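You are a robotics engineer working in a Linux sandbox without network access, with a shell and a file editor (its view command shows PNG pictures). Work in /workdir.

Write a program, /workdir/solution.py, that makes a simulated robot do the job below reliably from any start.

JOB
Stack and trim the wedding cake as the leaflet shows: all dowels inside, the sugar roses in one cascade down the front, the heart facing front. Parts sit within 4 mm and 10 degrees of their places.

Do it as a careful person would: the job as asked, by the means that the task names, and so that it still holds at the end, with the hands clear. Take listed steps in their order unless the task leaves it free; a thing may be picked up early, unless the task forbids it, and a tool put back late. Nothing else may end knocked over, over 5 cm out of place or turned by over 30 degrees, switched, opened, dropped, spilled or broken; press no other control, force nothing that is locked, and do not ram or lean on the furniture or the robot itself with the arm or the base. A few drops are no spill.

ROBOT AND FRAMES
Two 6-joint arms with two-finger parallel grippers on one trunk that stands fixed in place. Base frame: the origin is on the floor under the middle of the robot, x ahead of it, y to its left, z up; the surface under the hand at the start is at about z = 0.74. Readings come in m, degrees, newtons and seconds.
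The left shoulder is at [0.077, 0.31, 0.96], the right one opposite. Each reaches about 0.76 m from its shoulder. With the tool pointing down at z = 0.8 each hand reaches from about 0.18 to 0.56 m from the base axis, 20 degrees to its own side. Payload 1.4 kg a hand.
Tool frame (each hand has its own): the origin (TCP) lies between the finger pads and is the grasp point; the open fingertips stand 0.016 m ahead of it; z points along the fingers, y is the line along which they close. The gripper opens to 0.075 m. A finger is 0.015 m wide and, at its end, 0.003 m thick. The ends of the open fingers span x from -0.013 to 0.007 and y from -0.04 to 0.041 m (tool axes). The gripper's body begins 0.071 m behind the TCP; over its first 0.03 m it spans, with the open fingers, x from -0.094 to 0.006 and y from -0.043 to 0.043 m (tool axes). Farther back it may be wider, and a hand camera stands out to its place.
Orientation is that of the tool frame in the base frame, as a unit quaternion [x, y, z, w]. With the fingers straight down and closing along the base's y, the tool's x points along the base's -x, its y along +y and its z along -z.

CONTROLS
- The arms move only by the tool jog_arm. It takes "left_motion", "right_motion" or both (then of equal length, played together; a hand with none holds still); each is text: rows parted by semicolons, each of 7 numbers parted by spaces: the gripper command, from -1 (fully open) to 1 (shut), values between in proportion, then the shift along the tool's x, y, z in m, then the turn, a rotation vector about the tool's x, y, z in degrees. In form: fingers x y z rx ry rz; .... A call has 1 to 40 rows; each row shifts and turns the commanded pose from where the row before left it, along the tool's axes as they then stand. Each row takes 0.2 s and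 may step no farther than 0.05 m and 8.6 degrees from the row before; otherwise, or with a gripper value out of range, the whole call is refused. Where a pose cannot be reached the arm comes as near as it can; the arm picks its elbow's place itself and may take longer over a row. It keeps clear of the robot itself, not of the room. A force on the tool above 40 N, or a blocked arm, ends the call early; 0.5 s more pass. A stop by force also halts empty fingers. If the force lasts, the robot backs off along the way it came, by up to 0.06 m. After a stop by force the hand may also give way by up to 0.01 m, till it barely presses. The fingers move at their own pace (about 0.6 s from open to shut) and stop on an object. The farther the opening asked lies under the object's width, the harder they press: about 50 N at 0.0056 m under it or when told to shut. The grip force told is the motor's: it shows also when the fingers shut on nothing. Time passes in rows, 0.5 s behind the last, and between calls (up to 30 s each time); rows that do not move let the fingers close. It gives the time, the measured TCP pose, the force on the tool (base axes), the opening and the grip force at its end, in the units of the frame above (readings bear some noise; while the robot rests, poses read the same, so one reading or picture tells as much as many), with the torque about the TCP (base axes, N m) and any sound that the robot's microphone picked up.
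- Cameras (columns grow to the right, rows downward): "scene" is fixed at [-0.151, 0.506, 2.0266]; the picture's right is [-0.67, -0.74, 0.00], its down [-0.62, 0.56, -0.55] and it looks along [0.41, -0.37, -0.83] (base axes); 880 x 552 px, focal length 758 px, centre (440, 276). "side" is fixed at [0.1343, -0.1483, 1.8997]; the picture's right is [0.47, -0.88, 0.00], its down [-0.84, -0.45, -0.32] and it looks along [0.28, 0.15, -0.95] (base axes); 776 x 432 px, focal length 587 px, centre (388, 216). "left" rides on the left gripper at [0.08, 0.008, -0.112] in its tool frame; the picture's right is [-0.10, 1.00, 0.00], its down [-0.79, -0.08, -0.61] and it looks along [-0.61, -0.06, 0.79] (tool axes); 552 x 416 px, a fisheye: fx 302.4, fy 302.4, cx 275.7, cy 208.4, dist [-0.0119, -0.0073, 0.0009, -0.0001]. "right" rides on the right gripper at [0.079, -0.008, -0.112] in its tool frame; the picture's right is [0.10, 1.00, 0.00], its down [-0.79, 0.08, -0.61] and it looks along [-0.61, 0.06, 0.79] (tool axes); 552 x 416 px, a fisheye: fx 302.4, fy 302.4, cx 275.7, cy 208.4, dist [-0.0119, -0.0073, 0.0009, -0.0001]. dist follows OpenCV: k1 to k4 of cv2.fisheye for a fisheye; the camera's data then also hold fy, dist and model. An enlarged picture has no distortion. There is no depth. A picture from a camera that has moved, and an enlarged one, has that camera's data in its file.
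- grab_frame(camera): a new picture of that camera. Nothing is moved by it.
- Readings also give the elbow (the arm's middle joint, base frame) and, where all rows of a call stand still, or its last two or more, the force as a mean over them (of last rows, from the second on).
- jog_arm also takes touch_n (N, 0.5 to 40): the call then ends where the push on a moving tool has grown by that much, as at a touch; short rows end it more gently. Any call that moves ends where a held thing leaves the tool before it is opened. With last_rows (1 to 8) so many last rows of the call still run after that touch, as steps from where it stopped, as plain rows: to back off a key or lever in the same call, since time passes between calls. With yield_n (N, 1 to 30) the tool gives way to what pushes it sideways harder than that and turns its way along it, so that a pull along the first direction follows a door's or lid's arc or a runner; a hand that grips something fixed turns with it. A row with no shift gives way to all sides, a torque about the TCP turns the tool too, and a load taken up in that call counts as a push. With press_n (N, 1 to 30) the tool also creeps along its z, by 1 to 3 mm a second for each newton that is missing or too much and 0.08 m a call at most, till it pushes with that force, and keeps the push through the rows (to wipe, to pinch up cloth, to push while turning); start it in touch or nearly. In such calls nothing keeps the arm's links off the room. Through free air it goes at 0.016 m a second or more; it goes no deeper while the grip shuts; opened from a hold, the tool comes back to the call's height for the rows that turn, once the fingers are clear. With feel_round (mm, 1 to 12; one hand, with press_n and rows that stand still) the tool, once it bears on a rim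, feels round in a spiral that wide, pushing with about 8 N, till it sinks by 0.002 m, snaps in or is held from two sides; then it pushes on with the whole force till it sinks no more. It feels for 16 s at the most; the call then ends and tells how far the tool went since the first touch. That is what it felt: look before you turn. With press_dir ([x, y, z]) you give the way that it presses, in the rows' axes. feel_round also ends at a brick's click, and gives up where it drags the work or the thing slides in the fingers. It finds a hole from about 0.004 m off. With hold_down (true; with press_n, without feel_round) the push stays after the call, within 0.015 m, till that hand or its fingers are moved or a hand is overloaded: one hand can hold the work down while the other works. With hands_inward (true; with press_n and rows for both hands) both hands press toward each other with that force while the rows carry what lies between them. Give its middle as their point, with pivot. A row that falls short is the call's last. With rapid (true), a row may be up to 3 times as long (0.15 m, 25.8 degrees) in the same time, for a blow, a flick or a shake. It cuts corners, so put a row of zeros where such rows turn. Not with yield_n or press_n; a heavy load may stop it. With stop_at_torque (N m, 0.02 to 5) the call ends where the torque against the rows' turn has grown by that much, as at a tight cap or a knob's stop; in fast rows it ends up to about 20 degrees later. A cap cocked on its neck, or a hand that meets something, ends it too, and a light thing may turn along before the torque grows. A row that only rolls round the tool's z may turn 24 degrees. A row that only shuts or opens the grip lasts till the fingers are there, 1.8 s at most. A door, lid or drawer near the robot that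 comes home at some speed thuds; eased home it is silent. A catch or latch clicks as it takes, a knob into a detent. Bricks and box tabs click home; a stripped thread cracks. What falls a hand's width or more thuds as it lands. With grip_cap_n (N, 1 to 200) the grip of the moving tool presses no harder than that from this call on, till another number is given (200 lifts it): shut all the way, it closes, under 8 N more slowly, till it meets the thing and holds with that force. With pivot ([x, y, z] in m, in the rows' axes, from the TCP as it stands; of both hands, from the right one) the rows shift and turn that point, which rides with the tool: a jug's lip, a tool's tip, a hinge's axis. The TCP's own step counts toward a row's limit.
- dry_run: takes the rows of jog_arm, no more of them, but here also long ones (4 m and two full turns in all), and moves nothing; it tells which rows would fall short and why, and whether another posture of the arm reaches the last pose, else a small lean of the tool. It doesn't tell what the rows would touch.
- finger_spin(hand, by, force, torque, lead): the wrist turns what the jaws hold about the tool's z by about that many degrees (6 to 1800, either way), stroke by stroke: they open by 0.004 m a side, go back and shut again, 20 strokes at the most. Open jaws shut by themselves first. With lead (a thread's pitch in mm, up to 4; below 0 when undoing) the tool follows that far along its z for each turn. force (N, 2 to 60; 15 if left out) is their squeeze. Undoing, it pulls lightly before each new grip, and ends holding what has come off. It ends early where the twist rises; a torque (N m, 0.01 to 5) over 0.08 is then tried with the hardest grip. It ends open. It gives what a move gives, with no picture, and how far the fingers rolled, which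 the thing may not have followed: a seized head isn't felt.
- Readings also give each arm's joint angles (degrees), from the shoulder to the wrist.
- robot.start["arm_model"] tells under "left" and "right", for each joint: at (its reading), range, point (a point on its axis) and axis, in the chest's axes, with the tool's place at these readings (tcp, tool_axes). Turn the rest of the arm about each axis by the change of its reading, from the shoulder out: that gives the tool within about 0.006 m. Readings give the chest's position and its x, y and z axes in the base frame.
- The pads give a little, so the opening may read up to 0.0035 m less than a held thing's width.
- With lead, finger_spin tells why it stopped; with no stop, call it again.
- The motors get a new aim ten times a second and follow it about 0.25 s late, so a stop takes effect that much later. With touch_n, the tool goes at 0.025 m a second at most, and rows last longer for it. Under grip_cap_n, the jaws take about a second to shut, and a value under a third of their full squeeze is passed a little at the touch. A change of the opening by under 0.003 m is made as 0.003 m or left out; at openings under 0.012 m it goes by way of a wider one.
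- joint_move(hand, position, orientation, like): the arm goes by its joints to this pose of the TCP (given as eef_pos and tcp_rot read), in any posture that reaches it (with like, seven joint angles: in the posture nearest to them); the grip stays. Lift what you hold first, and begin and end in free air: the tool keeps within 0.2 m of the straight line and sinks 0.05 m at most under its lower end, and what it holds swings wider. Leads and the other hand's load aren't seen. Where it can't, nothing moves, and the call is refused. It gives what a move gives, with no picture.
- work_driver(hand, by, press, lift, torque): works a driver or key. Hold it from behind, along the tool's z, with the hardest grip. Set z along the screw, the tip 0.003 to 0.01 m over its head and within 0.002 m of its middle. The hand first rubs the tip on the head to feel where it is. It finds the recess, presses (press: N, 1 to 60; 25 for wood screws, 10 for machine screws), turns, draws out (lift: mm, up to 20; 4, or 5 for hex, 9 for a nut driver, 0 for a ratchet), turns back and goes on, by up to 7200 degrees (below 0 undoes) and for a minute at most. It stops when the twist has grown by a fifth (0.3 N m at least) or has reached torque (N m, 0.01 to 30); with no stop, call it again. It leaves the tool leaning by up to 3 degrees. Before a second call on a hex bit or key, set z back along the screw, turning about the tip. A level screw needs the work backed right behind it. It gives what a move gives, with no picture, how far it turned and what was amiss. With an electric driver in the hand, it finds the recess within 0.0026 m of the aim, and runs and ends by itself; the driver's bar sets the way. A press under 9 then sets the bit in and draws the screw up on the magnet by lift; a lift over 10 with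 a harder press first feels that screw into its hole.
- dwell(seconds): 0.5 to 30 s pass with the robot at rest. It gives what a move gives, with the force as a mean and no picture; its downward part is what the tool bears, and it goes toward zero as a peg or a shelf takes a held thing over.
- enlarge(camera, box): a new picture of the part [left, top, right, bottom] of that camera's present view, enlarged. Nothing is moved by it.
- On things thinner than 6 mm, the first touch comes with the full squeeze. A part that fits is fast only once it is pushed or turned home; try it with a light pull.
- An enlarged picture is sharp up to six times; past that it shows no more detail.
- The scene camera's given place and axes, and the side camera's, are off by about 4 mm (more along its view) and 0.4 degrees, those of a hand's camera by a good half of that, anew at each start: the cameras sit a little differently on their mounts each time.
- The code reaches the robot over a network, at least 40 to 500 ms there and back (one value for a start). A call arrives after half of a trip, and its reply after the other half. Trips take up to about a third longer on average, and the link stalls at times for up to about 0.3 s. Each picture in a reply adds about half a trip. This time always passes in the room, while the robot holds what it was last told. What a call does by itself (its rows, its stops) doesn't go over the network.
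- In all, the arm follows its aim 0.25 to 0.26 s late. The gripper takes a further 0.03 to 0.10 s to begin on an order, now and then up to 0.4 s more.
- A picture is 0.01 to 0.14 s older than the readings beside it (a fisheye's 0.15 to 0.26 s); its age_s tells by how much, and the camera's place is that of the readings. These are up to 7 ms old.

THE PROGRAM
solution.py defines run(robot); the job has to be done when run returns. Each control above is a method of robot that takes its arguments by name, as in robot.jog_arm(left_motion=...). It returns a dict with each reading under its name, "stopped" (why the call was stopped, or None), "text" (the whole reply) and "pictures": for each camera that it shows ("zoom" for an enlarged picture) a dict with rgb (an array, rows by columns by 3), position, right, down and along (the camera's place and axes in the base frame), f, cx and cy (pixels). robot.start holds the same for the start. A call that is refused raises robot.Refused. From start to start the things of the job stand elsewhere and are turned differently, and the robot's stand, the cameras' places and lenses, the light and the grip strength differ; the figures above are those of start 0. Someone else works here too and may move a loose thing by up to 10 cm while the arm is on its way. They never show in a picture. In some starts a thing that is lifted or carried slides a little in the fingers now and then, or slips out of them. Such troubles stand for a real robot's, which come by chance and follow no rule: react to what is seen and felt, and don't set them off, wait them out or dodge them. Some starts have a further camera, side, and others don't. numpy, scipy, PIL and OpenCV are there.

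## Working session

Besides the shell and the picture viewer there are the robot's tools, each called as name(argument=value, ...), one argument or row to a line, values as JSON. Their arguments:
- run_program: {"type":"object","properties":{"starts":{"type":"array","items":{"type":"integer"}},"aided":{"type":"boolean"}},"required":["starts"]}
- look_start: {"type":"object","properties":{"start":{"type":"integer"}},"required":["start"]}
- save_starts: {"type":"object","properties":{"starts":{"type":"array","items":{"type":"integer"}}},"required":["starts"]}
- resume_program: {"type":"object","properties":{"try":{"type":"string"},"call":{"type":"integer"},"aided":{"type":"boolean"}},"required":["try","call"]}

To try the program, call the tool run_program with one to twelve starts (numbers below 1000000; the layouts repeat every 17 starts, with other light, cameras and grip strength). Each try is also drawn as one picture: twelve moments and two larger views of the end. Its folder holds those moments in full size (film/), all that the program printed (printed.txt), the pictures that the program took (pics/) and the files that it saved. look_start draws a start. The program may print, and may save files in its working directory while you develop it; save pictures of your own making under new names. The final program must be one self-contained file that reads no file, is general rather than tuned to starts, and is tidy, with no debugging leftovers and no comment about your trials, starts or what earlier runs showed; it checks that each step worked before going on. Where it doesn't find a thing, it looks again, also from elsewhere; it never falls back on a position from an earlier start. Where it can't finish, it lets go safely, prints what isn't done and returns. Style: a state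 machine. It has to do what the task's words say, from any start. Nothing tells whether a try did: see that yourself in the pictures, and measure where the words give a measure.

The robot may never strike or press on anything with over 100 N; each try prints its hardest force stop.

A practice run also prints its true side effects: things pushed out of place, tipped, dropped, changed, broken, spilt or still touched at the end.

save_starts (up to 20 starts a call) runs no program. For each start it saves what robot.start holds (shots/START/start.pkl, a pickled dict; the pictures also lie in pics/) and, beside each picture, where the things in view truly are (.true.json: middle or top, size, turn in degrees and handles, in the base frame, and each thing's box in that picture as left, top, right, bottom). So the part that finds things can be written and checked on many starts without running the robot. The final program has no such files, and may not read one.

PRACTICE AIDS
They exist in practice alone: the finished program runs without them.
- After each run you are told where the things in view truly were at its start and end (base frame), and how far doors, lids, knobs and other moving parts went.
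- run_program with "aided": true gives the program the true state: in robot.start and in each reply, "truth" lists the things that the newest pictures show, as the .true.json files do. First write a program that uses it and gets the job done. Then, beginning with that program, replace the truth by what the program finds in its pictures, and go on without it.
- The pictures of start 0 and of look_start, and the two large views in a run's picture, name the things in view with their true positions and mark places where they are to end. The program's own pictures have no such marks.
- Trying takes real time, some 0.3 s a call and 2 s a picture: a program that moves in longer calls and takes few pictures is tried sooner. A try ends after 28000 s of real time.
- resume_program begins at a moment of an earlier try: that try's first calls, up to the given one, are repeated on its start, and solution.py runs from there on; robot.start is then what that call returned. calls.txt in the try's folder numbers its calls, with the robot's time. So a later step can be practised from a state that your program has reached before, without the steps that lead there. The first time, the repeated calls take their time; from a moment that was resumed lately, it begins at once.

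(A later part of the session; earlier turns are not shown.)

```bash
cd /workdir; cat my/mp.txt | head -50; wc -l src/*.py; cat build.sh
```

```text
150 L14 at [ 75. -27.] yaw  -86 reach 69 |* (inf) to [33. 14.] r9.4 h1 [43. 68.] | r0.1 h0 [60. 36.] 36s
167 L14 at [ 73. -27.] yaw  -77 reach 67 | r7.4 h0 [-32.  56.] 23s
307 L1 at [ 60. -36.] yaw -171 reach 54 | r4.7 h1 [ 9. 48.] 19s
328 L5 at [ 34. -41.] yaw  -29 reach 30 | r4.7 h0 [61. 44.] 19s
341 L1 at [ 59. -35.] yaw -164 reach 53 | r4.7 h1 [16. 48.] 18s
346 L6 at [ 27. -42.] yaw  150 reach 24 | r5.1 h0 [-120.   32.] 23s
   86 src/a_geom.py
   81 src/b_view.py
  104 src/c_model.py
  274 src/d_things.py
  121 src/e_fit.py
  145 src/f_find.py
  279 src/g_arm.py
  186 src/h_plan.py
  177 src/i_see.py
  360 src/j_work.py
 1813 total
#!/bin/bash
# build.sh [final] : assemble solution.py
cd /workdir
if [ "$1" = final ]; then cat src/*.py | grep -v 'note(' > solution.py; else cat src/*.py $1 tools/dev.py > solution.py; fi
python -c "compile(open('/workdir/solution.py').read(),'s','exec')"
```

```bash
cd /workdir; cat src/j_work.py
```

```text
# ----------------------------------------------------------------------------------------------
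# The work
# ----------------------------------------------------------------------------------------------
MOST_SETBACKS = 8    # for one step of the leaflet
# Poses of the left hand (x, y, z, heading, lean), to rest at and to look over the table from.
REST = (0.27, 0.44, 1.04, -25, 15)
LOOKOUTS = [(0.3, 0.2, 1.08, -15, 25), (0.27, 0.44, 1.06, 20, 18),
            (0.22, 0.3, 1.04, -35, 20), (0.4, 0.38, 1.05, -40, 28)]


class Job:
    """A state machine: each state is a method that does one step, checks it and returns the next state."""

    def __init__(self, robot):
        self.robot, self.world = robot, World()
        self.arms = [Arm(robot, "left"), Arm(robot, "right")]
        fixed = [Camera(robot, name) for name in ("scene", "side") if name in robot.start["pictures"]]
        self.watch = Watch(self.world, fixed, self.arms)
        self.todo, self.missing = self.world.leaflet_steps(), []
        self.arm = self.part = self.hold = self.slot = self.grasp = self.spin = self.origin = None
        self.entries, self.unchecked = 0, False

    def run(self, state):
        while state is not None:
            try:
                state = state()
            except (Trouble, self.robot.Refused) as trouble:
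                print(f"In step '{state.__name__}': {trouble}.")
                self.world.setbacks += 1
                over = self.world.setbacks - MOST_SETBACKS
                state = self.recover if over <= 0 else self.give_up if over <= 2 else self.report

    # Moves

    def other(self, arm):
        return self.arms[1 - self.arms.index(arm)]

    def obstacles(self, arm):
        other = self.other(arm)
        return sum((part.placed() for part in other.parts), self.world.obstacles() + other.bulk())

    def move(self, arm, *goals, **options):
        """Returns whether the arm went all the way."""
        joints = joints_of(arm.root, arm.as_read(goals[-1]))
        if np.any((joints < JOINT_LOW - 4) | (joints > JOINT_HIGH + 4)):
            raise Trouble(f"the {arm.name} arm cannot reach so far")
        stopped = arm.go(*goals, **options) or ""
        self.check_grip()
        if "force" in stopped or "block" in stopped:
            raise Trouble(f"the {arm.name} arm has met something")
        return not stopped

    def check_grip(self):
        """A part that slips out right at its slot may have gone home; elsewhere it has to be found anew."""
        arm, part, slot = self.arm, self.part, self.slot
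        if arm is not None and arm.parts and arm.opening < 0.5 * self.hold.width:
            miss = part.foot - slot.mouth if slot.host is not None else np.ones(3)
            if length(miss[:2]) < 0.008 and (miss[2] < 0 or not slot.is_hole):
                self.count_as_set()
            else:
                arm.release(None)
            raise Trouble(f"the {part.name} has slipped out of the fingers")

    def count_as_set(self):
        """From now on the part's front is that of its seat, however it was spun."""
        self.arm.release(self.slot.seat, self.slot.host)
        self.part.reshape(self.part.scales[::-1] if self.spin % 180 else self.part.scales)
        self.unchecked = True

    def travel(self, arm, goal, pace=0.035, lowest=0.0):
        pace = min(pace, 0.02) if arm.load else pace
        for _ in range(3):
            if self.move(arm, *plan_route(arm, goal, self.obstacles(arm), lowest), pace=pace):
                return
        raise Trouble(f"the {arm.name} arm does not get there")

    def near(self, arm, goal, target):
        self.travel(arm, plan_standoff(arm, goal, self.obstacles(arm), target))

    def hover(self, arm, x, y, z, heading, lean, lowest=0.0):
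        """Goes to a pose that is given for the left hand, and mirrored for the right."""
        side = np.sign(arm.root[1])
        goal = hand_pose([x, y * side, z], heading * side, lean)
        if length(goal[:3, 3] - arm.pose[:3, 3]) > 0.02 or abs(heading_and_lean(arm.pose)[0] - heading * side) > 10:
            self.travel(arm, goal, lowest=lowest)

    def rest(self, arm, lowest=0.0):
        self.hover(arm, *REST, lowest)

    def rest_both(self, lowest=0.0):
        """The hand that is less far out makes way first."""
        for arm in sorted(self.arms, key=lambda arm: length((arm.pose[:3, 3] - arm.root)[:2])):
            self.rest(arm, lowest)

    def post(self, watcher):
        """Brings the free hand to where it sees the slot from the side."""
        watcher.open(WIDE_OPEN)
        for goal in plan_posts(self.world, watcher, self.slot, self.arm, self.tool_over(self.slot.depth)):
            route = plan_route(watcher, goal, self.obstacles(watcher))
            if watcher.can_go(*route):
                self.move(watcher, *route, pace=0.035)
                return
        raise Trouble(f"the {watcher.name} arm has no place to watch from")

    def tool_over(self, height):
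        """The tool pose that holds the part so high over its seat."""
        return raised(self.slot.pose @ yawed(self.spin), height) @ inverse(self.part.offset)

    def steer(self, height, **options):
        """Brings the part's foot so high over the slot's mouth; a small turn is not worth the play that it stirs up."""
        goal = self.tool_over(self.slot.depth + height)
        if length(turn_of(goal[:3, :3].T @ self.arm.pose[:3, :3])) < 2.2:
            goal = pose(self.slot.mouth + height * UP - self.part.foot) @ self.arm.pose
        self.move(self.arm, goal, **options)

    def miss(self, rough=False):
        """Looks with both hands how far the part's foot is from the slot's mouth."""
        part, slot = self.part, self.slot
        self.watch.see_together(self.arm, self.other(self.arm), part, slot, rough)
        miss = part.foot - slot.mouth
        note('miss', miss * 1000, 'tilt %.1f yaw %.1f' % (tilt_of(part.pose), wrap(yaw_of(part.pose) - yaw_of(slot.pose) - self.spin)))
        return miss

    def squeeze(self):
        """Presses a tier's peg harder step by step, till it gives as much as it can without a dent."""
        arm, width = self.arm, self.hold.width

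        def firm():
            return arm.opening < width + (0.0001 if arm.squeeze > 5.2 else -0.0003)

        arm.wait(1)
        for force in np.arange(7.4, 13, 0.5):
            arm.close(force)
            if not firm():
                arm.wait(1)
            if firm():
                break
        arm.close(max(force - 0.5, 7.4))    # the fingers stay where they are, but no longer follow as the cake yields

    # States

    def prepare(self):
        """Finds the cameras' places on the hands, and takes a first look before anything moves."""
        for arm in self.arms:
            arm.calibrate()
        self.watch.survey(self.world.unknown(), [*self.watch.fixed, *self.arms])
        return self.survey

    def survey(self):
        """Looks for the things whose place is not known, if need be from several places."""
        world, watch = self.world, self.watch
        self.rest_both(1.02)
        watch.survey(world.unknown(), [*watch.fixed, *self.arms])
        for lookout, arm in itertools.product(LOOKOUTS, self.arms):
            if world.unknown():
                self.hover(arm, *lookout, lowest=1.06)
                watch.survey(world.unknown(), [arm, *watch.fixed])
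                self.rest(arm, 1.06)
        if world.unknown():
            raise Trouble("not found: " + ", ".join(thing.name for thing in world.unknown()))
        if world.leaflet.offset is None:
            watch.place_leaflet()
        return self.choose

    def choose(self):
        """Picks the part, the arm and the grasp for the leaflet's next step."""
        if not self.todo:
            return self.finish
        world, slot = self.world, self.todo[0]
        plan = best_move(world, self.arms, world.spare(slot.kind), slot)
        if plan.cost > 3 and "dowel" not in slot.kind:
            alike = [later for later in self.todo[1:] if (later.kind, later.host) == (slot.kind, slot.host)]
            stops = [alike] if slot.is_hole else free_spots(world, plan.part)
            plan = plan_detour(world, self.arms, plan.part, slot, stops, min(plan.cost - 1.5, 20)) or plan
        if np.isinf(plan.cost):
            if not plan.part.base.is_reference:
                plan.part.base.put(None)
            raise Trouble(f"no arm can bring the {slot}")
        self.arm, self.part, self.hold, self.slot, self.grasp, self.spin = plan[1:]
        note('plan', self.slot.kind, self.slot is slot, self.arm.name, '%.1f' % plan.cost, np.array(heading_and_lean(self.part.pose @ self.grasp)), self.spin)
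        return self.approach

    def approach(self):
        """Brings the hand near the part, and looks whether it is still where it was."""
        arm, part = self.arm, self.part
        self.rest(self.other(arm))
        expected = part.pose
        self.near(arm, raised(part.pose @ self.grasp, part.height - part.rise - self.hold.height + 0.045), part.foot)
        self.watch.locate(arm, part.base)
        change = inverse(expected) @ part.pose
        moved = length(change[:3, 3]) > 0.025 or length(turn_of(change[:3, :3])) > 12
        return self.choose if moved or part.name != self.slot.kind else self.grip

    def grip(self):
        """Brings the fingers around the part under the eye of their camera, closes them and lifts."""
        arm, part = self.arm, self.part
        goal = part.pose @ self.grasp
        arm.open(self.hold.opening)
        self.travel(arm, raised(goal, 0.025), 0.02)
        self.watch.register(arm, part.base)
        for tries, height in enumerate((0.007, 0, 0, 0, 0, 0, 0, 0, 0)):
            self.move(arm, raised(goal, height), pace=0.01)
            self.watch.register(arm, part.base)
            miss = (inverse(goal) @ arm.pose)[:3, 3]
            note('grasp miss', miss * 1000)
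            if np.all(abs(miss) < np.array([0.002, 0.0013, 0.002]) + 0.0002 * tries):
                break
        else:
            raise Trouble(f"the fingers do not get around the {part.name}")
        arm.close(self.hold.force)
        if part.soft:
            self.squeeze()
        if arm.opening < 0.7 * self.hold.width:
            raise Trouble(f"the fingers have missed the {part.name}")
        on_table = part.carrier is None
        self.origin = Slot(part.name, None, part.pose) if on_table else next(free_spots(self.world, part))[0]
        offset = inverse(arm.pose) @ part.pose
        offset[1, 3] -= (offset @ self.grasp)[1, 3]
        arm.hold(part, offset)
        self.move(arm, raised(arm.pose, 0.012 if self.slot.host is None else 0.03), pace=0.01, free=False)
        return self.set_down if self.slot.host is None else self.carry

    def set_down(self):
        """Stands the part on the table, turned so that it can be taken up better."""
        arm = self.arm
        if length(self.slot.pose[:3, 3] - self.part.place) > 0.03:
            self.travel(arm, self.tool_over(0.02))
        else:
            turn = heading_and_lean(self.tool_over(0))[0] - heading_and_lean(arm.pose)[0]
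            vias = [nudged(self.part.pose, [0, 0, 0, 0, 0, share * turn]) for share in (1 / 3, 2 / 3)]
            self.move(arm, *(vias @ inverse(self.part.offset)), self.tool_over(0.012))
        self.move(arm, self.tool_over(0.001), pace=0.005, free=False)
        return self.release

    def carry(self):
        """Brings the part over its slot, and the other hand to where it sees that from the side."""
        arm, watcher, slot = self.arm, self.other(self.arm), self.slot
        self.rest(watcher)
        self.near(arm, self.tool_over(slot.depth + 0.025), slot.mouth)
        self.watch.locate(arm, self.world.large)
        self.post(watcher)
        self.watch.locate(watcher, self.world.large)
        self.miss(rough=True)
        self.travel(arm, self.tool_over(slot.depth + 0.012), 0.015)
        self.miss(rough=True)
        self.entries = 0
        return self.align

    def align(self):
        """Steers till the part's foot is seen just over the mouth."""
        for tries in range(12):
            self.steer(0.004, pace=0.006)
            miss = self.miss()
            if length(miss[:2]) < (0.0008 if self.slot.is_hole else 0.001) + 0.0001 * tries and miss[2] < 0.007:
                return self.enter
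        raise Trouble(f"the {self.part.name} does not come to rest over its place")

    def enter(self):
        """Lowers the part a little way, and looks whether it goes in."""
        way_in = min(0.008, self.slot.depth - self.slot.let_go)
        self.steer(-way_in, pace=0.004, free=False)
        miss = self.miss()
        if self.part.soft and miss[2] < -0.001 + 0.0001 * self.entries and length(miss[:2]) < 0.002:
            return self.release
        if not self.part.soft and miss[2] < -0.5 * way_in and length(miss[:2]) < 0.0025:
            return self.seat
        self.entries += 1
        if self.entries > 4:
            raise Trouble(f"the {self.part.name} does not go in")
        self.steer(0.008, pace=0.006, free=False)
        self.miss()
        return self.align

    def seat(self):
        """Lowers the part till the hole or the peg guides it for good."""
        slot = self.slot
        self.steer(slot.let_go - slot.depth, pace=0.005, free=False)
        if self.part.foot[2] > slot.mouth[2] - 0.65 * (slot.depth - slot.let_go):
            raise Trouble(f"the {self.part.name} sticks")
        return self.release

    def release(self):
        """Opens the fingers, on a tier gently so that it slides down its peg, and draws the hand back."""
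        arm, part, slot = self.arm, self.part, self.slot
        if part.soft:
            arm.open(arm.opening + 0.0005)
        arm.open(max(self.hold.width + 0.009, 0.03) if slot.is_hole else self.hold.opening)
        self.count_as_set()
        self.move(arm, plan_retreat(arm, self.obstacles(arm)), pace=0.015)
        return self.check

    def check(self):
        """Looks whether the part rests on its seat. If it stands too high or the wrong way round, it is set anew."""
        arm, part, slot = self.arm, self.part, self.slot
        self.unchecked = False
        if slot.host is None:
            self.watch.locate(arm, part)
            return self.choose
        seen = self.watch.off_seat([self.other(arm), arm, *self.watch.fixed], part, slot)
        self.rest(self.other(arm))
        if seen is None:
            self.rest(arm)
            seen = self.watch.off_seat([*self.watch.fixed, *self.arms], part, slot)
        if seen is None and part.footprint is not None:
            part.put(None)
            raise Trouble(f"the {part.name} is not on its place")
        height, turn = seen or (0.0, 0)
        if height > 0.003 or turn:
            part.put(slot.seat @ upright(height * UP, turn), slot.host)
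            fault = "faces the wrong way" if turn else f"stands {height / MM:.0f} mm too high"
            raise Trouble(f"the {part.name} {fault}")
        if slot is self.todo[0]:
            self.missing += [] if seen else [slot]
            self.todo.pop(0)
            part.done, self.world.setbacks = True, 0
        return self.choose

    def recover(self):
        """Goes on with a part that is still held, now and then by a new grip; else clears the hand and looks anew."""
        arm, part, slot = self.arm, self.part, self.slot
        if arm is not None and arm.parts:
            height = 0.012 if slot.host is None else np.clip(slot.mouth[2] + 0.02 - part.foot[2], 0.005, 0.05)
            arm.go(raised(arm.pose, height), pace=0.01, free=False)
            if slot.host is not None and part.footprint is not None and self.world.setbacks % 3 == 0:
                self.rest(self.other(arm))
                self.slot, self.spin = self.origin, 0
            elif slot.host is not None:
                self.spin = plan_spin(self.world, arm, part, self.hold, slot, self.spin)
            return self.set_down if self.slot.host is None else self.carry
        if arm is not None and gaps(arm, self.obstacles(arm), arm.pose, arm.balls()) < 0.03:
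            arm.open(max(arm.opening, self.hold.opening))
            arm.go(plan_retreat(arm, self.obstacles(arm)), pace=0.015)
        if arm is not None:
            arm.open(WIDE_OPEN)
        return self.check if self.unchecked else self.survey

    def give_up(self):
        """Lowers a part that is still held onto the table, near where it came from."""
        arm = self.arm
        if arm is not None and arm.parts:
            self.slot = self.origin
            self.spin = plan_spin(self.world, arm, self.part, self.hold, self.slot, 0)
            arm.go(raised(arm.pose, 0.04), pace=0.01, free=False)
            self.rest(self.other(arm))
            self.set_down()
            self.release()
        return self.finish

    def finish(self):
        self.rest_both()
        return self.report

    def report(self):
        left = ", ".join(map(str, self.missing + self.todo))
        print(f"Not done: {left}." if left else "The cake is finished.")


def run(robot):
    job = Job(robot)
    job.run(job.prepare)
```

```bash
cd /workdir; cat src/i_see.py src/d_things.py
```

```text
# ----------------------------------------------------------------------------------------------
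# Keeping track of the things
# ----------------------------------------------------------------------------------------------
class Watch:
    """Updates the world, and the arms' corrections, from pictures."""

    def __init__(self, world, fixed, arms):
        self.world, self.fixed, self.arms = world, fixed, arms

    def screened(self, view, thing):
        """The view without the parts in which a hand, its load or a nearer thing may hide the thing."""
        distance = np.inf if thing.offset is None else length((thing.base.place - view.eye)[:2])
        models = [other.placed() for other in self.world.standing(thing.base)
                  if length((other.place - view.eye)[:2]) < distance and other is not self.world.leaflet]
        loads = [part.placed() for arm in self.arms for part in arm.parts]
        return view.behind(models + loads + [arm.gripper() for arm in self.arms])

    def search(self, camera, view, thing, centre, span):
        """Looks for the thing around a point. Returns whether it was found."""
        for guess in likely_poses(self.screened(view, thing), thing, centre, span, 3):
            bulk = thing.whole().bulk()
            small = bulk * view.f / length(guess[:3, 3] - view.eye) < 70
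            closer = camera.look(carry(guess, thing.model.solids[0].middle), 1.5 * bulk) if small else view
            clear = self.screened(closer, thing)
            placed, quality = best_pose(clear, thing, guess, camera.slack)
            in_view = clear.shows(clear.project(thing.whole().moved(placed).edges(clear.eye, 0.004)[0])).mean()
            tilt = tilt_of(placed @ inverse(thing.fall_at(placed)))
            if quality > thing.sure and in_view > 0.45 and tilt < 3 * camera.slack[1] + 1:
                self.accept(camera, closer, thing, placed)
                return True
        return False

    def accept(self, camera, view, thing, placed):
        """Things rest squarely on the table: any tilt or wrong height in what a hand's camera sees is the arm's."""
        eye, fall = carry(camera.pose, camera.lens.eye), thing.fall_at(placed)
        placed = placed @ inverse(fall)
        level = pose(eye) @ pose(axes=turned(unit(np.cross(placed[:3, 2], UP)) * tilt_of(placed))) @ pose(-eye)
        level = raised(level, TABLE + thing.rise - (level @ placed)[2, 3])
        seen = level @ placed
        if camera in self.arms:
            camera.correct(level)
        if thing.offset is not None and not tilt_of(fall):
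            turn = yaw_of(seen) - yaw_of(thing.pose)
            seen = seen @ yawed(wrap(turn, thing.period) - turn)
        thing.put(upright(seen[:3, 3], yaw_of(seen)) @ fall)
        if thing is self.world.block:
            self.sort_roses(view.moved(level))

    def survey(self, things, cameras):
        """Looks for the things all over the table, with one camera after the other."""
        for camera in cameras:
            missing = [thing for thing in things if thing.offset is None and thing.footprint is not None]
            view = camera.look() if missing else None
            for thing in missing:
                before = camera.pose
                if self.search(camera, view, thing, (0.5, 0.0), 0.68):
                    view = view.moved(camera.pose @ inverse(before))

    def place_leaflet(self):
        """The leaflet has to be kept clear of; if no camera shows it, that goes for the room close behind the cake."""
        cake, leaflet = self.world.large.place, self.world.leaflet
        for camera in (*self.fixed, *self.arms):
            placed, quality = find_leaflet(camera.look(), leaflet, cake)
            if quality > 0.75:
                return leaflet.put(placed)
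        return leaflet.put(upright([cake[0] + 0.18, cake[1], TABLE]))

    def locate(self, arm, thing):
        """Finds a standing thing from where the hand is, also if it has been moved."""
        view, before = arm.look(), thing.pose
        clear, shift = self.screened(view, thing), 0.008 + 0.045 * length(thing.place - view.eye)
        placed, quality = seek(clear, thing.whole(), [before], (shift,) * 3 + (3,) * 3)
        if not thing.is_reference:
            placed, quality = best_turn(clear, thing, placed, arm.slack)
        if quality > thing.sure and thing.is_reference:
            arm.correct(before @ inverse(placed))
        elif quality > thing.sure:
            self.accept(arm, view, thing, placed)
        elif thing.is_reference:
            any(self.search(camera, camera.look(), thing, thing.place, 0.16) for camera in (*self.fixed, arm))
            if length(thing.place - before[:3, 3]) > 0.025:
                raise Trouble(f"the {thing.name} has been moved")
            thing.put(before)
            raise Trouble(f"the {thing.name} is not in sight")
        elif not self.search(arm, view, thing, thing.place, 0.16):
            thing.put(None)
            raise Trouble(f"the {thing.name} is not where it was")

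    def register(self, arm, thing):
        """Corrects the arm's pose by a thing that it has just located."""
        placed, quality = refind(self.screened(arm.look(), thing), thing, (0.004, 1.0, 0.005), (0.006, 1.5))
        if quality < 0.75 * thing.sure:
            raise Trouble(f"the {thing.name} is not in sight")
        arm.correct(thing.pose @ inverse(placed))

    def orbit(self, arm, view, tier):
        """Corrects the arm, and its view, by the holes: they alone tell how far around the round cake the hand is."""
        clear, cake = self.screened(view, tier), self.world.cake_around(tier).moved(inverse(tier.pose))
        placed = fit(clear, cake, tier.pose, (0.004,) * 3 + (1.0, 1.0, 0.1), 0.006)[0]
        placed = placed @ yawed(turn_by_holes(clear, tier, placed, np.arange(-10, 10.1, 0.25)))
        note('orbit', arm.name, '%.1f' % yaw_of(placed @ inverse(tier.pose)))
        arm.correct(tier.pose @ inverse(placed))
        return view.moved(tier.pose @ inverse(placed))

    def see_together(self, holder, watcher, part, slot, rough):
        """Corrects the poses of both arms, and the part's place in the fingers, by how both see it over the cake."""
        at = (part.foot + slot.mouth) / 2 + 0.25 * part.height * UP
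        radius = max(0.7 * part.height, 0.05, 1.7 * part.radius) + 0.6 * length(part.foot - slot.mouth) + 0.015 * rough
        views = [holder.look() if part.soft else holder.look(at, radius), watcher.look(at, radius)]
        if rough and slot.is_hole:
            views = [self.orbit(arm, view, slot.host) for arm, view in zip((holder, watcher), views)]
        views = [view.behind([arm.gripper() for arm in self.arms], 0.001) for view in views]
        pair = ViewPair(views, holder.pose, part, self.world.cake_around(slot.host), slot.host.place, rough)
        match = pair.match(part.offset)
        if match.qualities[3] < 0.7:    # the watcher sees best whether the part has slid or swung between the pads
            swings = np.outer([0, -6, 6, -12, 12, -20, 20, -30, 30], [0, 1, 0])
            match = pair.rematch(match, views[1], part.offset, swings, (0.008, 0.0005, 0.008, 1, 5, 1))
        if match.qualities[2] < 0.7:    # the holder sees best whether it leans toward a finger
            leans = np.outer([0, -6, 6, -12, 12], [0, 0, 1])
            match = pair.rematch(match, views[0], match.offset, leans, (0.0005, 0.002, 0.0005, 4, 1, 4))
        _ST['both'] = match.qualities, match[1:]  # note(
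        if np.any(match.qualities < ([0.35, 0.35, 0.1, 0.1] if rough else [0.35, 0.35, 0.3, 0.6 * part.sure])):
            raise Trouble(f"the {part.name} is not seen over the cake")
        holder.correct(match.holder)
        watcher.correct(match.watcher)
        part.put(match.offset, holder).reshape(part.scales * match.scales)

    def off_seat(self, cameras, part, slot):
        """How high a part that was let go stands over its seat and by what right angle it is turned from it.

        None if none of the cameras sees it there. A dowel that is all the way in does not show.
        """
        cake = self.world.large
        for camera in cameras:
            view = camera.look(slot.mouth, max(0.06, 1.7 * part.radius))
            placed = refind(self.screened(view, cake), cake, (0.002, 0.3, 0.004), (0.008, 1.0))[0]
            view, trials = view.moved(cake.pose @ inverse(placed)).behind([arm.gripper() for arm in self.arms]), []
            for height, turn in itertools.product(np.arange(0, slot.depth + 0.004, 0.004), range(0, part.period, 90)):
                guess = slot.pose @ upright(height * UP, turn)
                model = part.model + slot.host.model.moved(inverse(guess) @ slot.host.pose, 0)
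                placed, quality = fit(view, model, guess, (0.0005, 0.0005, 0.002, 0.5, 0.5, 2), 0.003)
                trials.append((placed, quality - 0.1 * bool(turn), turn))
            placed, quality, turn = best_of(*trials)
            height = placed[2, 3] - slot.pose[2, 3]
            note('heights', np.array([t[1] for t in trials[:9]]) * 10, 'best %.2f at %.1f yaw %.1f' % (quality, 1000 * height, wrap(yaw_of(placed) - yaw_of(slot.pose))), camera.name)
            if quality > (0.85 if height > 0.003 or turn else 0.5) * part.sure:
                if part.soft:
                    self.measure_dents(view, part, placed)
                return height, turn
            if "dowel" in part.name:
                return 0.0, 0
        note('UNSEEN')
        return None

    @staticmethod
    def measure_dents(view, tier, placed):
        """A tier stays a little narrower where it was gripped, and its holes move with that."""
        def place(values):
            return [nudged(placed, values) @ stretched(1 + values[6:])]

        spread = (0.0007, 0.0007, 0.0005, 0.3, 0.3, 2, 0.02, 0.02)
        values, (quality,) = adjust([(view, tier.model)], place, spread, 0.005)
        note('dents', tier.scales * 100, tier.scales * (1 + values[6:]) * 100, 'q %.2f' % quality)
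        if quality > tier.sure:
            tier.reshape(tier.scales * (1 + values[6:]))

    def sort_roses(self, view):
        """Names the roses in the flower block by their colour; the two that look most so are pink."""
        roses = self.world.roses
        for rose in set(roses) & set(self.world.block.parts):
            spots = carry(rose.pose, lathe([(3, 40), (6, 39)], sides=6))
            pinker = view.likeness("pink", spots) - view.likeness("blue", spots)
            rose.pinkness += np.mean(pinker * view.shows(view.project(spots)))
        for rank, rose in enumerate(sorted(roses, key=lambda rose: -rose.pinkness)):
            rose.name = "pink rose" if rank < 2 else "blue rose"


# ----------------------------------------------------------------------------------------------
# The things of the job (sizes in millimetres)
# ----------------------------------------------------------------------------------------------
TABLE = 0.74
PEG_DIAGONAL = 0.0168
SPRINGS_BACK = 0.175    # the share of its width that a gripped tier regains
TRUNK = Model([Solid(boxed([(318, 892, 740), (318, 892, 847)]))]
              + [Solid(lathe([(58, 847), (58, 1000)], (0.06, side, 0), 12)) for side in (-0.3, 0.3)])

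# A way to hold a part: the TCP's height over its origin and distance short of its axis; the headings (from its
# own yaw) and the lean of the hand that suit it; the opening to approach with; the opening and force of the grip;
# the leans that keep the fingers clear of the part; and a cost for a way that is second best.
Hold = namedtuple("Hold", "height short headings lean opening width force leans cost", defaults=(range(16, 73, 4), 0))
ANY_HEADING = np.arange(-180, 180, 10)


class Thing:
    """A shape and its believed place: an offset from its carrier (a thing or a hand), or from the base frame."""

    def __init__(self, name, model, rise=0.0, colour=None, footprint=None, period=360, holes=()):
        self.name, self.model, self.plain = name, model, model
        self.rise = rise * MM          # height of its origin above its foot
        self.colour = colour
        self.footprint = footprint     # lower and upper rim of its main body
        self.period = period           # the turn after which it looks the same
        self.holes = list(holes)       # middle and diameter of each
        self.sure = 0.68               # the share of its edges that a picture must confirm
        self.holds = []
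        self.falls = []                # the ways in which it comes to lie if it topples, as changes from standing
        self.stop_holds = []           # holds that only serve to bring it to a better pose on the table
        self.weight = 0.0              # in newtons, where it is enough to bend the arm
        self.soft = False
        self.scales = np.ones(2)       # a soft thing is narrower along a diagonal at which it is, or was, gripped
        self.carrier, self.offset, self.parts = None, None, []
        self.is_reference = False      # both arms take their bearings from it; its front is toward the robot
        self.done = False

    @property
    def pose(self):
        return self.offset if self.carrier is None else self.carrier.pose @ self.offset

    @property
    def place(self):
        return self.pose[:3, 3]

    def put(self, offset, carrier=None):
        if self.carrier is not None:
            self.carrier.parts.remove(self)
        if carrier is not None:
            carrier.parts.append(self)
        self.carrier, self.offset = carrier, offset
        return self

    def fall_at(self, placed):
        """How it lies on the table in this pose: one of its falls, or no change if it stands."""
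        return min([np.eye(4), *self.falls], key=lambda fall: tilt_of(placed @ inverse(fall)))

    def stances(self, fall):
        """All its turns on one spot of the table, if it lies in this way."""
        return [yawed(yaw) @ fall for yaw in range(0, 360 if tilt_of(fall) else self.period, 15)]

    def reshape(self, scales):
        if self.soft:
            self.scales, self.model = scales, self.plain.moved(stretched(scales))

    @property
    def base(self):
        """The thing on the table that carries it."""
        return self.carrier.base if isinstance(self.carrier, Thing) else self

    @property
    def foot(self):
        return carry(self.pose, -self.rise * UP)

    @property
    def height(self):
        return max(solid.points[:, 2].max() for solid in self.model.solids) + self.rise

    @property
    def radius(self):
        return length(self.model.solids[0].points[:, :2]).max()

    def whole(self, weight=1.0):
        """Its model together with everything that it carries, whose edges get the given weight."""
        return sum((part.whole().moved(part.offset, weight) for part in self.parts), self.model)

    def placed(self):
        return self.whole().moved(self.pose)


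def rims(holes, weight):
    return [(lathe([(diameter / 2, 0)], hole), weight) for hole, diameter in holes]


def make_tier(name, radius, height, peg, dowel_holes=(), rose_holes=()):
    """The origin is the middle of the top face; at yaw 0 the tier stands as the leaflet shows it."""
    rounded = [(radius - 2.8 + 2.8 * np.cos(a), 2.8 * np.sin(a) - 2.8) for a in np.radians([0, 45, 90])]
    solids = [Solid(lathe([(radius, 10 - height), *rounded], sides=48)),
              Solid(lathe([(radius + 0.3, -height), (radius + 0.3, 10 - height)], sides=48), 0.3),
              Solid(boxed([(12, 12, 0), (12, 12, peg - 3), (8, 8, peg)]))]
    creases = [(boxed([(12, 12, 0), (12, 12, peg - 3)])[[corner, corner + 4]], 0.4) for corner in range(4)]
    footprint = lathe([(radius, 15 - height)]), lathe([(radius, 0)])
    holes = [(hole, 13) for hole in dowel_holes] + [(hole, 6.5) for hole in rose_holes]
    tier = Thing(name, Model(solids, creases + rims(holes, 2)), height, "cream", footprint, 360 if holes else 90, holes)
    tier.peg, tier.dowel_holes, tier.rose_holes = peg * MM, list(dowel_holes), list(rose_holes)
    tier.soft, tier.weight = True, 1.65e-5 * radius ** 2 * height
    corners = np.array([-135, -45, 45, 135])    # a grip on the peg's flat sides would crush the tier
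    tier.holds = [Hold(20 * MM, 0, corners, 30, 0.034, 0.014, 5)]
    tier.stop_holds = [Hold(20 * MM, short * MM, corners + side * askew, 30, 0.034, 0.014, 5, cost=cost)
                       for askew, short, cost in ((6, 0, 2), (12, 6, 6)) for side in (-1, 1)]
    return tier


def make_large_tier():
    tier = make_tier("large tier", 100, 80, 30, polar(46 * MM, [-45, 45, -135, 135]), polar(88 * MM, [124, 154, 184]))
    plate, stand = lathe([(118, -80), (118, -81)], sides=48), lathe([(90, -81), (90, -110)])
    tier.model += Model([Solid(plate, 0.5), Solid(stand, 0)])
    tier.rise, tier.sure, tier.is_reference = 110 * MM, 0.56, True
    return tier


def make_dowel(name, size):
    """The origin is the lower tip."""
    dowel = Thing(name, Model([Solid(lathe([(4.5, 0), (6, 2.1), (6, size - 2.1), (4.5, size)]))]), period=10)
    dowel.stem = size * MM
    dowel.holds = [Hold((size - 8) * MM, 0, ANY_HEADING, 35, 0.032, 0.011, 25)]
    return dowel


def make_rose():
    """The origin is the tip of the stem."""
    rose = Thing("rose", Model([Solid(lathe([(1.75, 0), (2.75, 1.5), (2.75, 30)], sides=16)),
                                Solid(lathe([(11, 28), (13.5, 37), (7, 42)]), 0.3)]), period=10)
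    rose.stem, rose.pinkness, rose.sure = 26 * MM, 0.0, 0.6
    rose.holds = [Hold(45 * MM, 6 * MM, ANY_HEADING, 40, 0.044, 0.029, 10)]
    return rose


def make_holder(name, depth, width, diameter, sunk, spots, parts):
    """A wooden block whose origin is the middle of its top face, with a part in a hole at each spot."""
    body = boxed([(depth, width, -28), (depth, width, 0)])
    holes = [MM * np.array([x, y, 0.0]) for x, y in spots]
    lines = [(body[4:], 0.5)] + rims([(hole, diameter) for hole in holes], 0.7)
    holder = Thing(name, Model([Solid(body)], lines), 28, "wood", (body[:4], body[4:]))
    for hole, part in zip(holes, parts):
        part.put(pose(hole - sunk * MM * UP), holder)
    return holder


def make_heart():
    """The origin is the middle of its foot; at yaw 0 it faces front."""
    foot = boxed([(22, 22, 0), (22, 22, 30)])
    bead = lathe([(2.6 * np.cos(a), 2.6 * np.sin(a)) for a in np.radians([-70, -35, 0, 35, 70])], sides=8)
    bends = MM * np.array([(0, 0, 31.6), (0, 24.3, 55), (0, 27.6, 66), (0, 21.8, 74.4),
                           (0, 13, 77.8), (0, 4, 73.9), (0, 0, 66.3)])
    wire = [Solid(np.vstack([bead + a * [1, side, 1], bead + b * [1, side, 1]]), 0.4)
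            for side in (-1, 1) for a, b in zip(bends, bends[1:])]
    footprint = foot[:4] + 0.004 * UP, foot[4:] - 0.004 * UP
    heart = Thing("heart", Model([Solid(foot), *wire], [(foot[4:], 0.5)]), 0, "gold", footprint, 180)
    heart.sure = 0.6
    flat, on_edge = pose(13.4 * MM * UP, turned((0, 100, 0))), pose(14.8 * MM * UP, turned((74, 0, 0)))
    heart.falls = [fall @ pose(-15 * MM * UP) for fall in (flat, on_edge)]
    heart.holds = [Hold(29 * MM, 4 * MM, (-90, 90), 40, 0.044, 0.021, 15),
                   Hold(27 * MM, 17.5 * MM, (0, 180), 48, 0.072, 0.021, 15, range(44, 73, 4), 2)]
    heart.stop_holds = [Hold(15 * MM, 16 * MM, (0, 90, 180, -90), 105, 0.05, 0.021, 15, range(76, 131, 6)),
                        Hold(15 * MM, -16 * MM, (0, 90, 180, -90), -75, 0.05, 0.021, 15, range(-110, -45, 6))]
    return heart


def make_leaflet():
    """The origin is the middle of its lower front edge."""
    sheet = MM * np.array([(x + thick, y, z) for x, z in ((0, 0), (152, 261))
                           for y in (-212.5, 212.5) for thick in (0, 2)])
    easel = np.vstack([sheet * [1, 0.97, 0.97] + [0.003, 0, 0], sheet * [1.2, 0.97, 0]])
    return Thing("leaflet", Model([Solid(sheet), Solid(easel, 0)]))


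class Slot:
    """A place for a part of some kind: its seat on the host that takes it, and how far it slides to get there."""

    def __init__(self, kind, host, plain_seat, depth=0.0, let_go=0.0, is_hole=False):
        self.kind, self.host, self.plain_seat, self.depth, self.is_hole = kind, host, plain_seat, depth, is_hole
        self.let_go = let_go    # the height over the seat at which the fingers open

    def __str__(self):
        return f"{self.kind} on the {self.host.name}"

    @property
    def seat(self):
        if self.host is None:
            return self.plain_seat
        return pose(carry(stretched(self.host.scales), self.plain_seat[:3, 3]))

    @property
    def pose(self):
        return self.seat if self.host is None else self.host.pose @ self.seat

    @property
    def mouth(self):
        """Where the part's foot begins to go in: the top of the hole or the tip of the peg."""
        return self.pose[:3, 3] + self.depth * UP if self.is_hole else self.host.place + self.depth * UP


def hole_for(kind, part, tier, hole, guided):
    return Slot(kind, tier, pose(hole - part.stem * UP), part.stem, part.stem - guided, True)


def peg_for(part, tier):
    """The grip narrows a soft tier's socket, so that it takes only the peg's tip till the fingers ease."""
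    return Slot(part.name, tier, pose(part.rise * UP), tier.peg, tier.peg - 0.004 if part.soft else 0.001)


class World:
    """Everything that is on the table."""

    def __init__(self):
        self.large = make_large_tier()
        self.medium = make_tier("medium tier", 70, 62, 30, polar(29 * MM, [0, -120, 120]), polar(58 * MM, [186, 230]))
        self.small = make_tier("small tier", 42.5, 56, 24)
        self.long_dowels = [make_dowel("long dowel", 76) for _ in range(4)]
        self.short_dowels = [make_dowel("short dowel", 58) for _ in range(3)]
        self.roses = [make_rose() for _ in range(5)]
        in_rack = (25, -75), (25, -25), (25, 25), (25, 75), (-25, -50), (-25, 0), (-25, 50)
        in_block = (27, -60), (27, 0), (27, 60), (-27, -30), (-27, 30)
        self.rack = make_holder("dowel rack", 90, 200, 13.6, 20, in_rack, self.long_dowels + self.short_dowels)
        self.block = make_holder("flower block", 95, 170, 7.6, 16, in_block, self.roses)
        self.heart, self.leaflet = make_heart(), make_leaflet()
        self.things = [self.large, self.leaflet, self.medium, self.small, self.rack, self.block, self.heart,
                       *self.long_dowels, *self.short_dowels, *self.roses]
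        self.setbacks, self.dice = 0, np.random.default_rng(0)

    def whim(self, shape):
        """Costs by chance, so that a step that has failed is not tried in just the same way again."""
        return self.dice.uniform(0, min(1.2 * self.setbacks, 4), shape)

    def leaflet_steps(self):
        """The slots in the order in which the leaflet fills them."""
        large, medium = self.large, self.medium
        roses = [(tier, hole) for tier in (large, medium) for hole in tier.rose_holes]
        return [*(hole_for("long dowel", self.long_dowels[0], large, hole, 0.03) for hole in large.dowel_holes),
                peg_for(medium, large),
                *(hole_for("short dowel", self.short_dowels[0], medium, hole, 0.026) for hole in medium.dowel_holes),
                peg_for(self.small, medium),
                *(hole_for(colour + " rose", self.roses[0], tier, hole, 0.018)
                  for colour, (tier, hole) in zip(("blue", "pink", "blue", "pink", "blue"), roses)),
                peg_for(self.heart, self.small)]

    def spare(self, kind):
        """The parts of a kind that have yet to be set; one that is already somewhere on the cake comes first."""
        parts = [thing for thing in self.things if thing.name == kind and not thing.done]
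        return [part for part in parts if part.base is self.large] or parts

    def unknown(self):
        """The things that have to be found."""
        return [thing for thing in self.things if thing.offset is None and thing is not self.leaflet]

    def cake_around(self, host):
        """The cake with the marks of one tier alone, since each has some play on its peg."""
        def shape(thing):
            return sum(map(shape, thing.parts), thing.model.moved(thing.pose, float(thing.colour == "cream")))
        return Model(shape(self.large).solids, host.model.moved(host.pose).lines)

    def standing(self, but=None):
        """The things that are known to stand on the table itself."""
        return [thing for thing in self.things
                if thing.carrier is None and thing.offset is not None and thing is not but]

    def obstacles(self, but=None):
        def shape(thing):
            parts = (shape(part) for part in thing.parts if part is not but)
            return sum(parts, thing.model.moved(thing.pose))
        return sum((shape(thing) for thing in self.standing(but)), TRUNK)
```

```bash
cd /workdir; python tools/ovm.py 3 520 058_start1068:59,60,64; ls runs/058_start1068 runs/058_start1068/pics | head -100; grep -n "" runs/058_start1068/printed.txt | sed -n 1,200p | cut -c1-170 | grep -v "fit " | tail -90
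```

```text
runs/058_start1068:
calls.txt
ck
film
film.png
fits.pkl
log.txt
moves.pkl
pics
printed.txt
solution.py
texts.txt

runs/058_start1068/pics:
000_left.json
000_left.png
000_right.json
000_right.png
000_scene.json
000_scene.png
000_side.json
000_side.png
001_left.json
001_left.png
002_right.json
002_right.png
003_scene.json
003_scene.png
004_zoom.json
004_zoom.png
005_zoom.json
005_zoom.png
006_zoom.json
006_zoom.png
007_zoom.json
007_zoom.png
008_zoom.json
008_zoom.png
013_scene.json
013_scene.png
016_left.json
016_left.png
020_left.json
020_left.png
022_left.json
022_left.png
024_left.json
024_left.png
045_left.json
045_left.png
050_right.json
050_right.png
051_left.json
051_left.png
052_zoom.json
052_zoom.png
054_left.json
054_left.png
055_zoom.json
055_zoom.png
058_left.json
058_left.png
059_zoom.json
059_zoom.png
062_left.json
062_left.png
063_zoom.json
063_zoom.png
065_left.json
065_left.png
066_zoom.json
066_zoom.png
069_left.json
069_left.png
070_zoom.json
070_zoom.png
072_left.json
072_left.png
073_zoom.json
073_zoom.png
078_zoom.json
078_zoom.png
079_zoom.json
079_zoom.png
081_zoom.json
081_zoom.png
082_zoom.json
082_zoom.png
087_zoom.json
087_zoom.png
088_zoom.json
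088_zoom.png
089_zoom.json
089_zoom.png
090_zoom.json
090_zoom.png
093_scene.json
093_scene.png
094_side.json
094_side.png
1:In step 'check': the medium tier is not on its place.
2:In step 'survey': not found: medium tier.
3:In step 'survey': not found: medium tier.
4:In step 'survey': not found: medium tier.
5:In step 'survey': not found: medium tier.
6:In step 'survey': not found: medium tier.
7:In step 'survey': not found: medium tier.
8:In step 'survey': not found: medium tier.
9:In step 'survey': not found: medium tier.
10:Not done: medium tier on the large tier, small tier on the medium tier.
```

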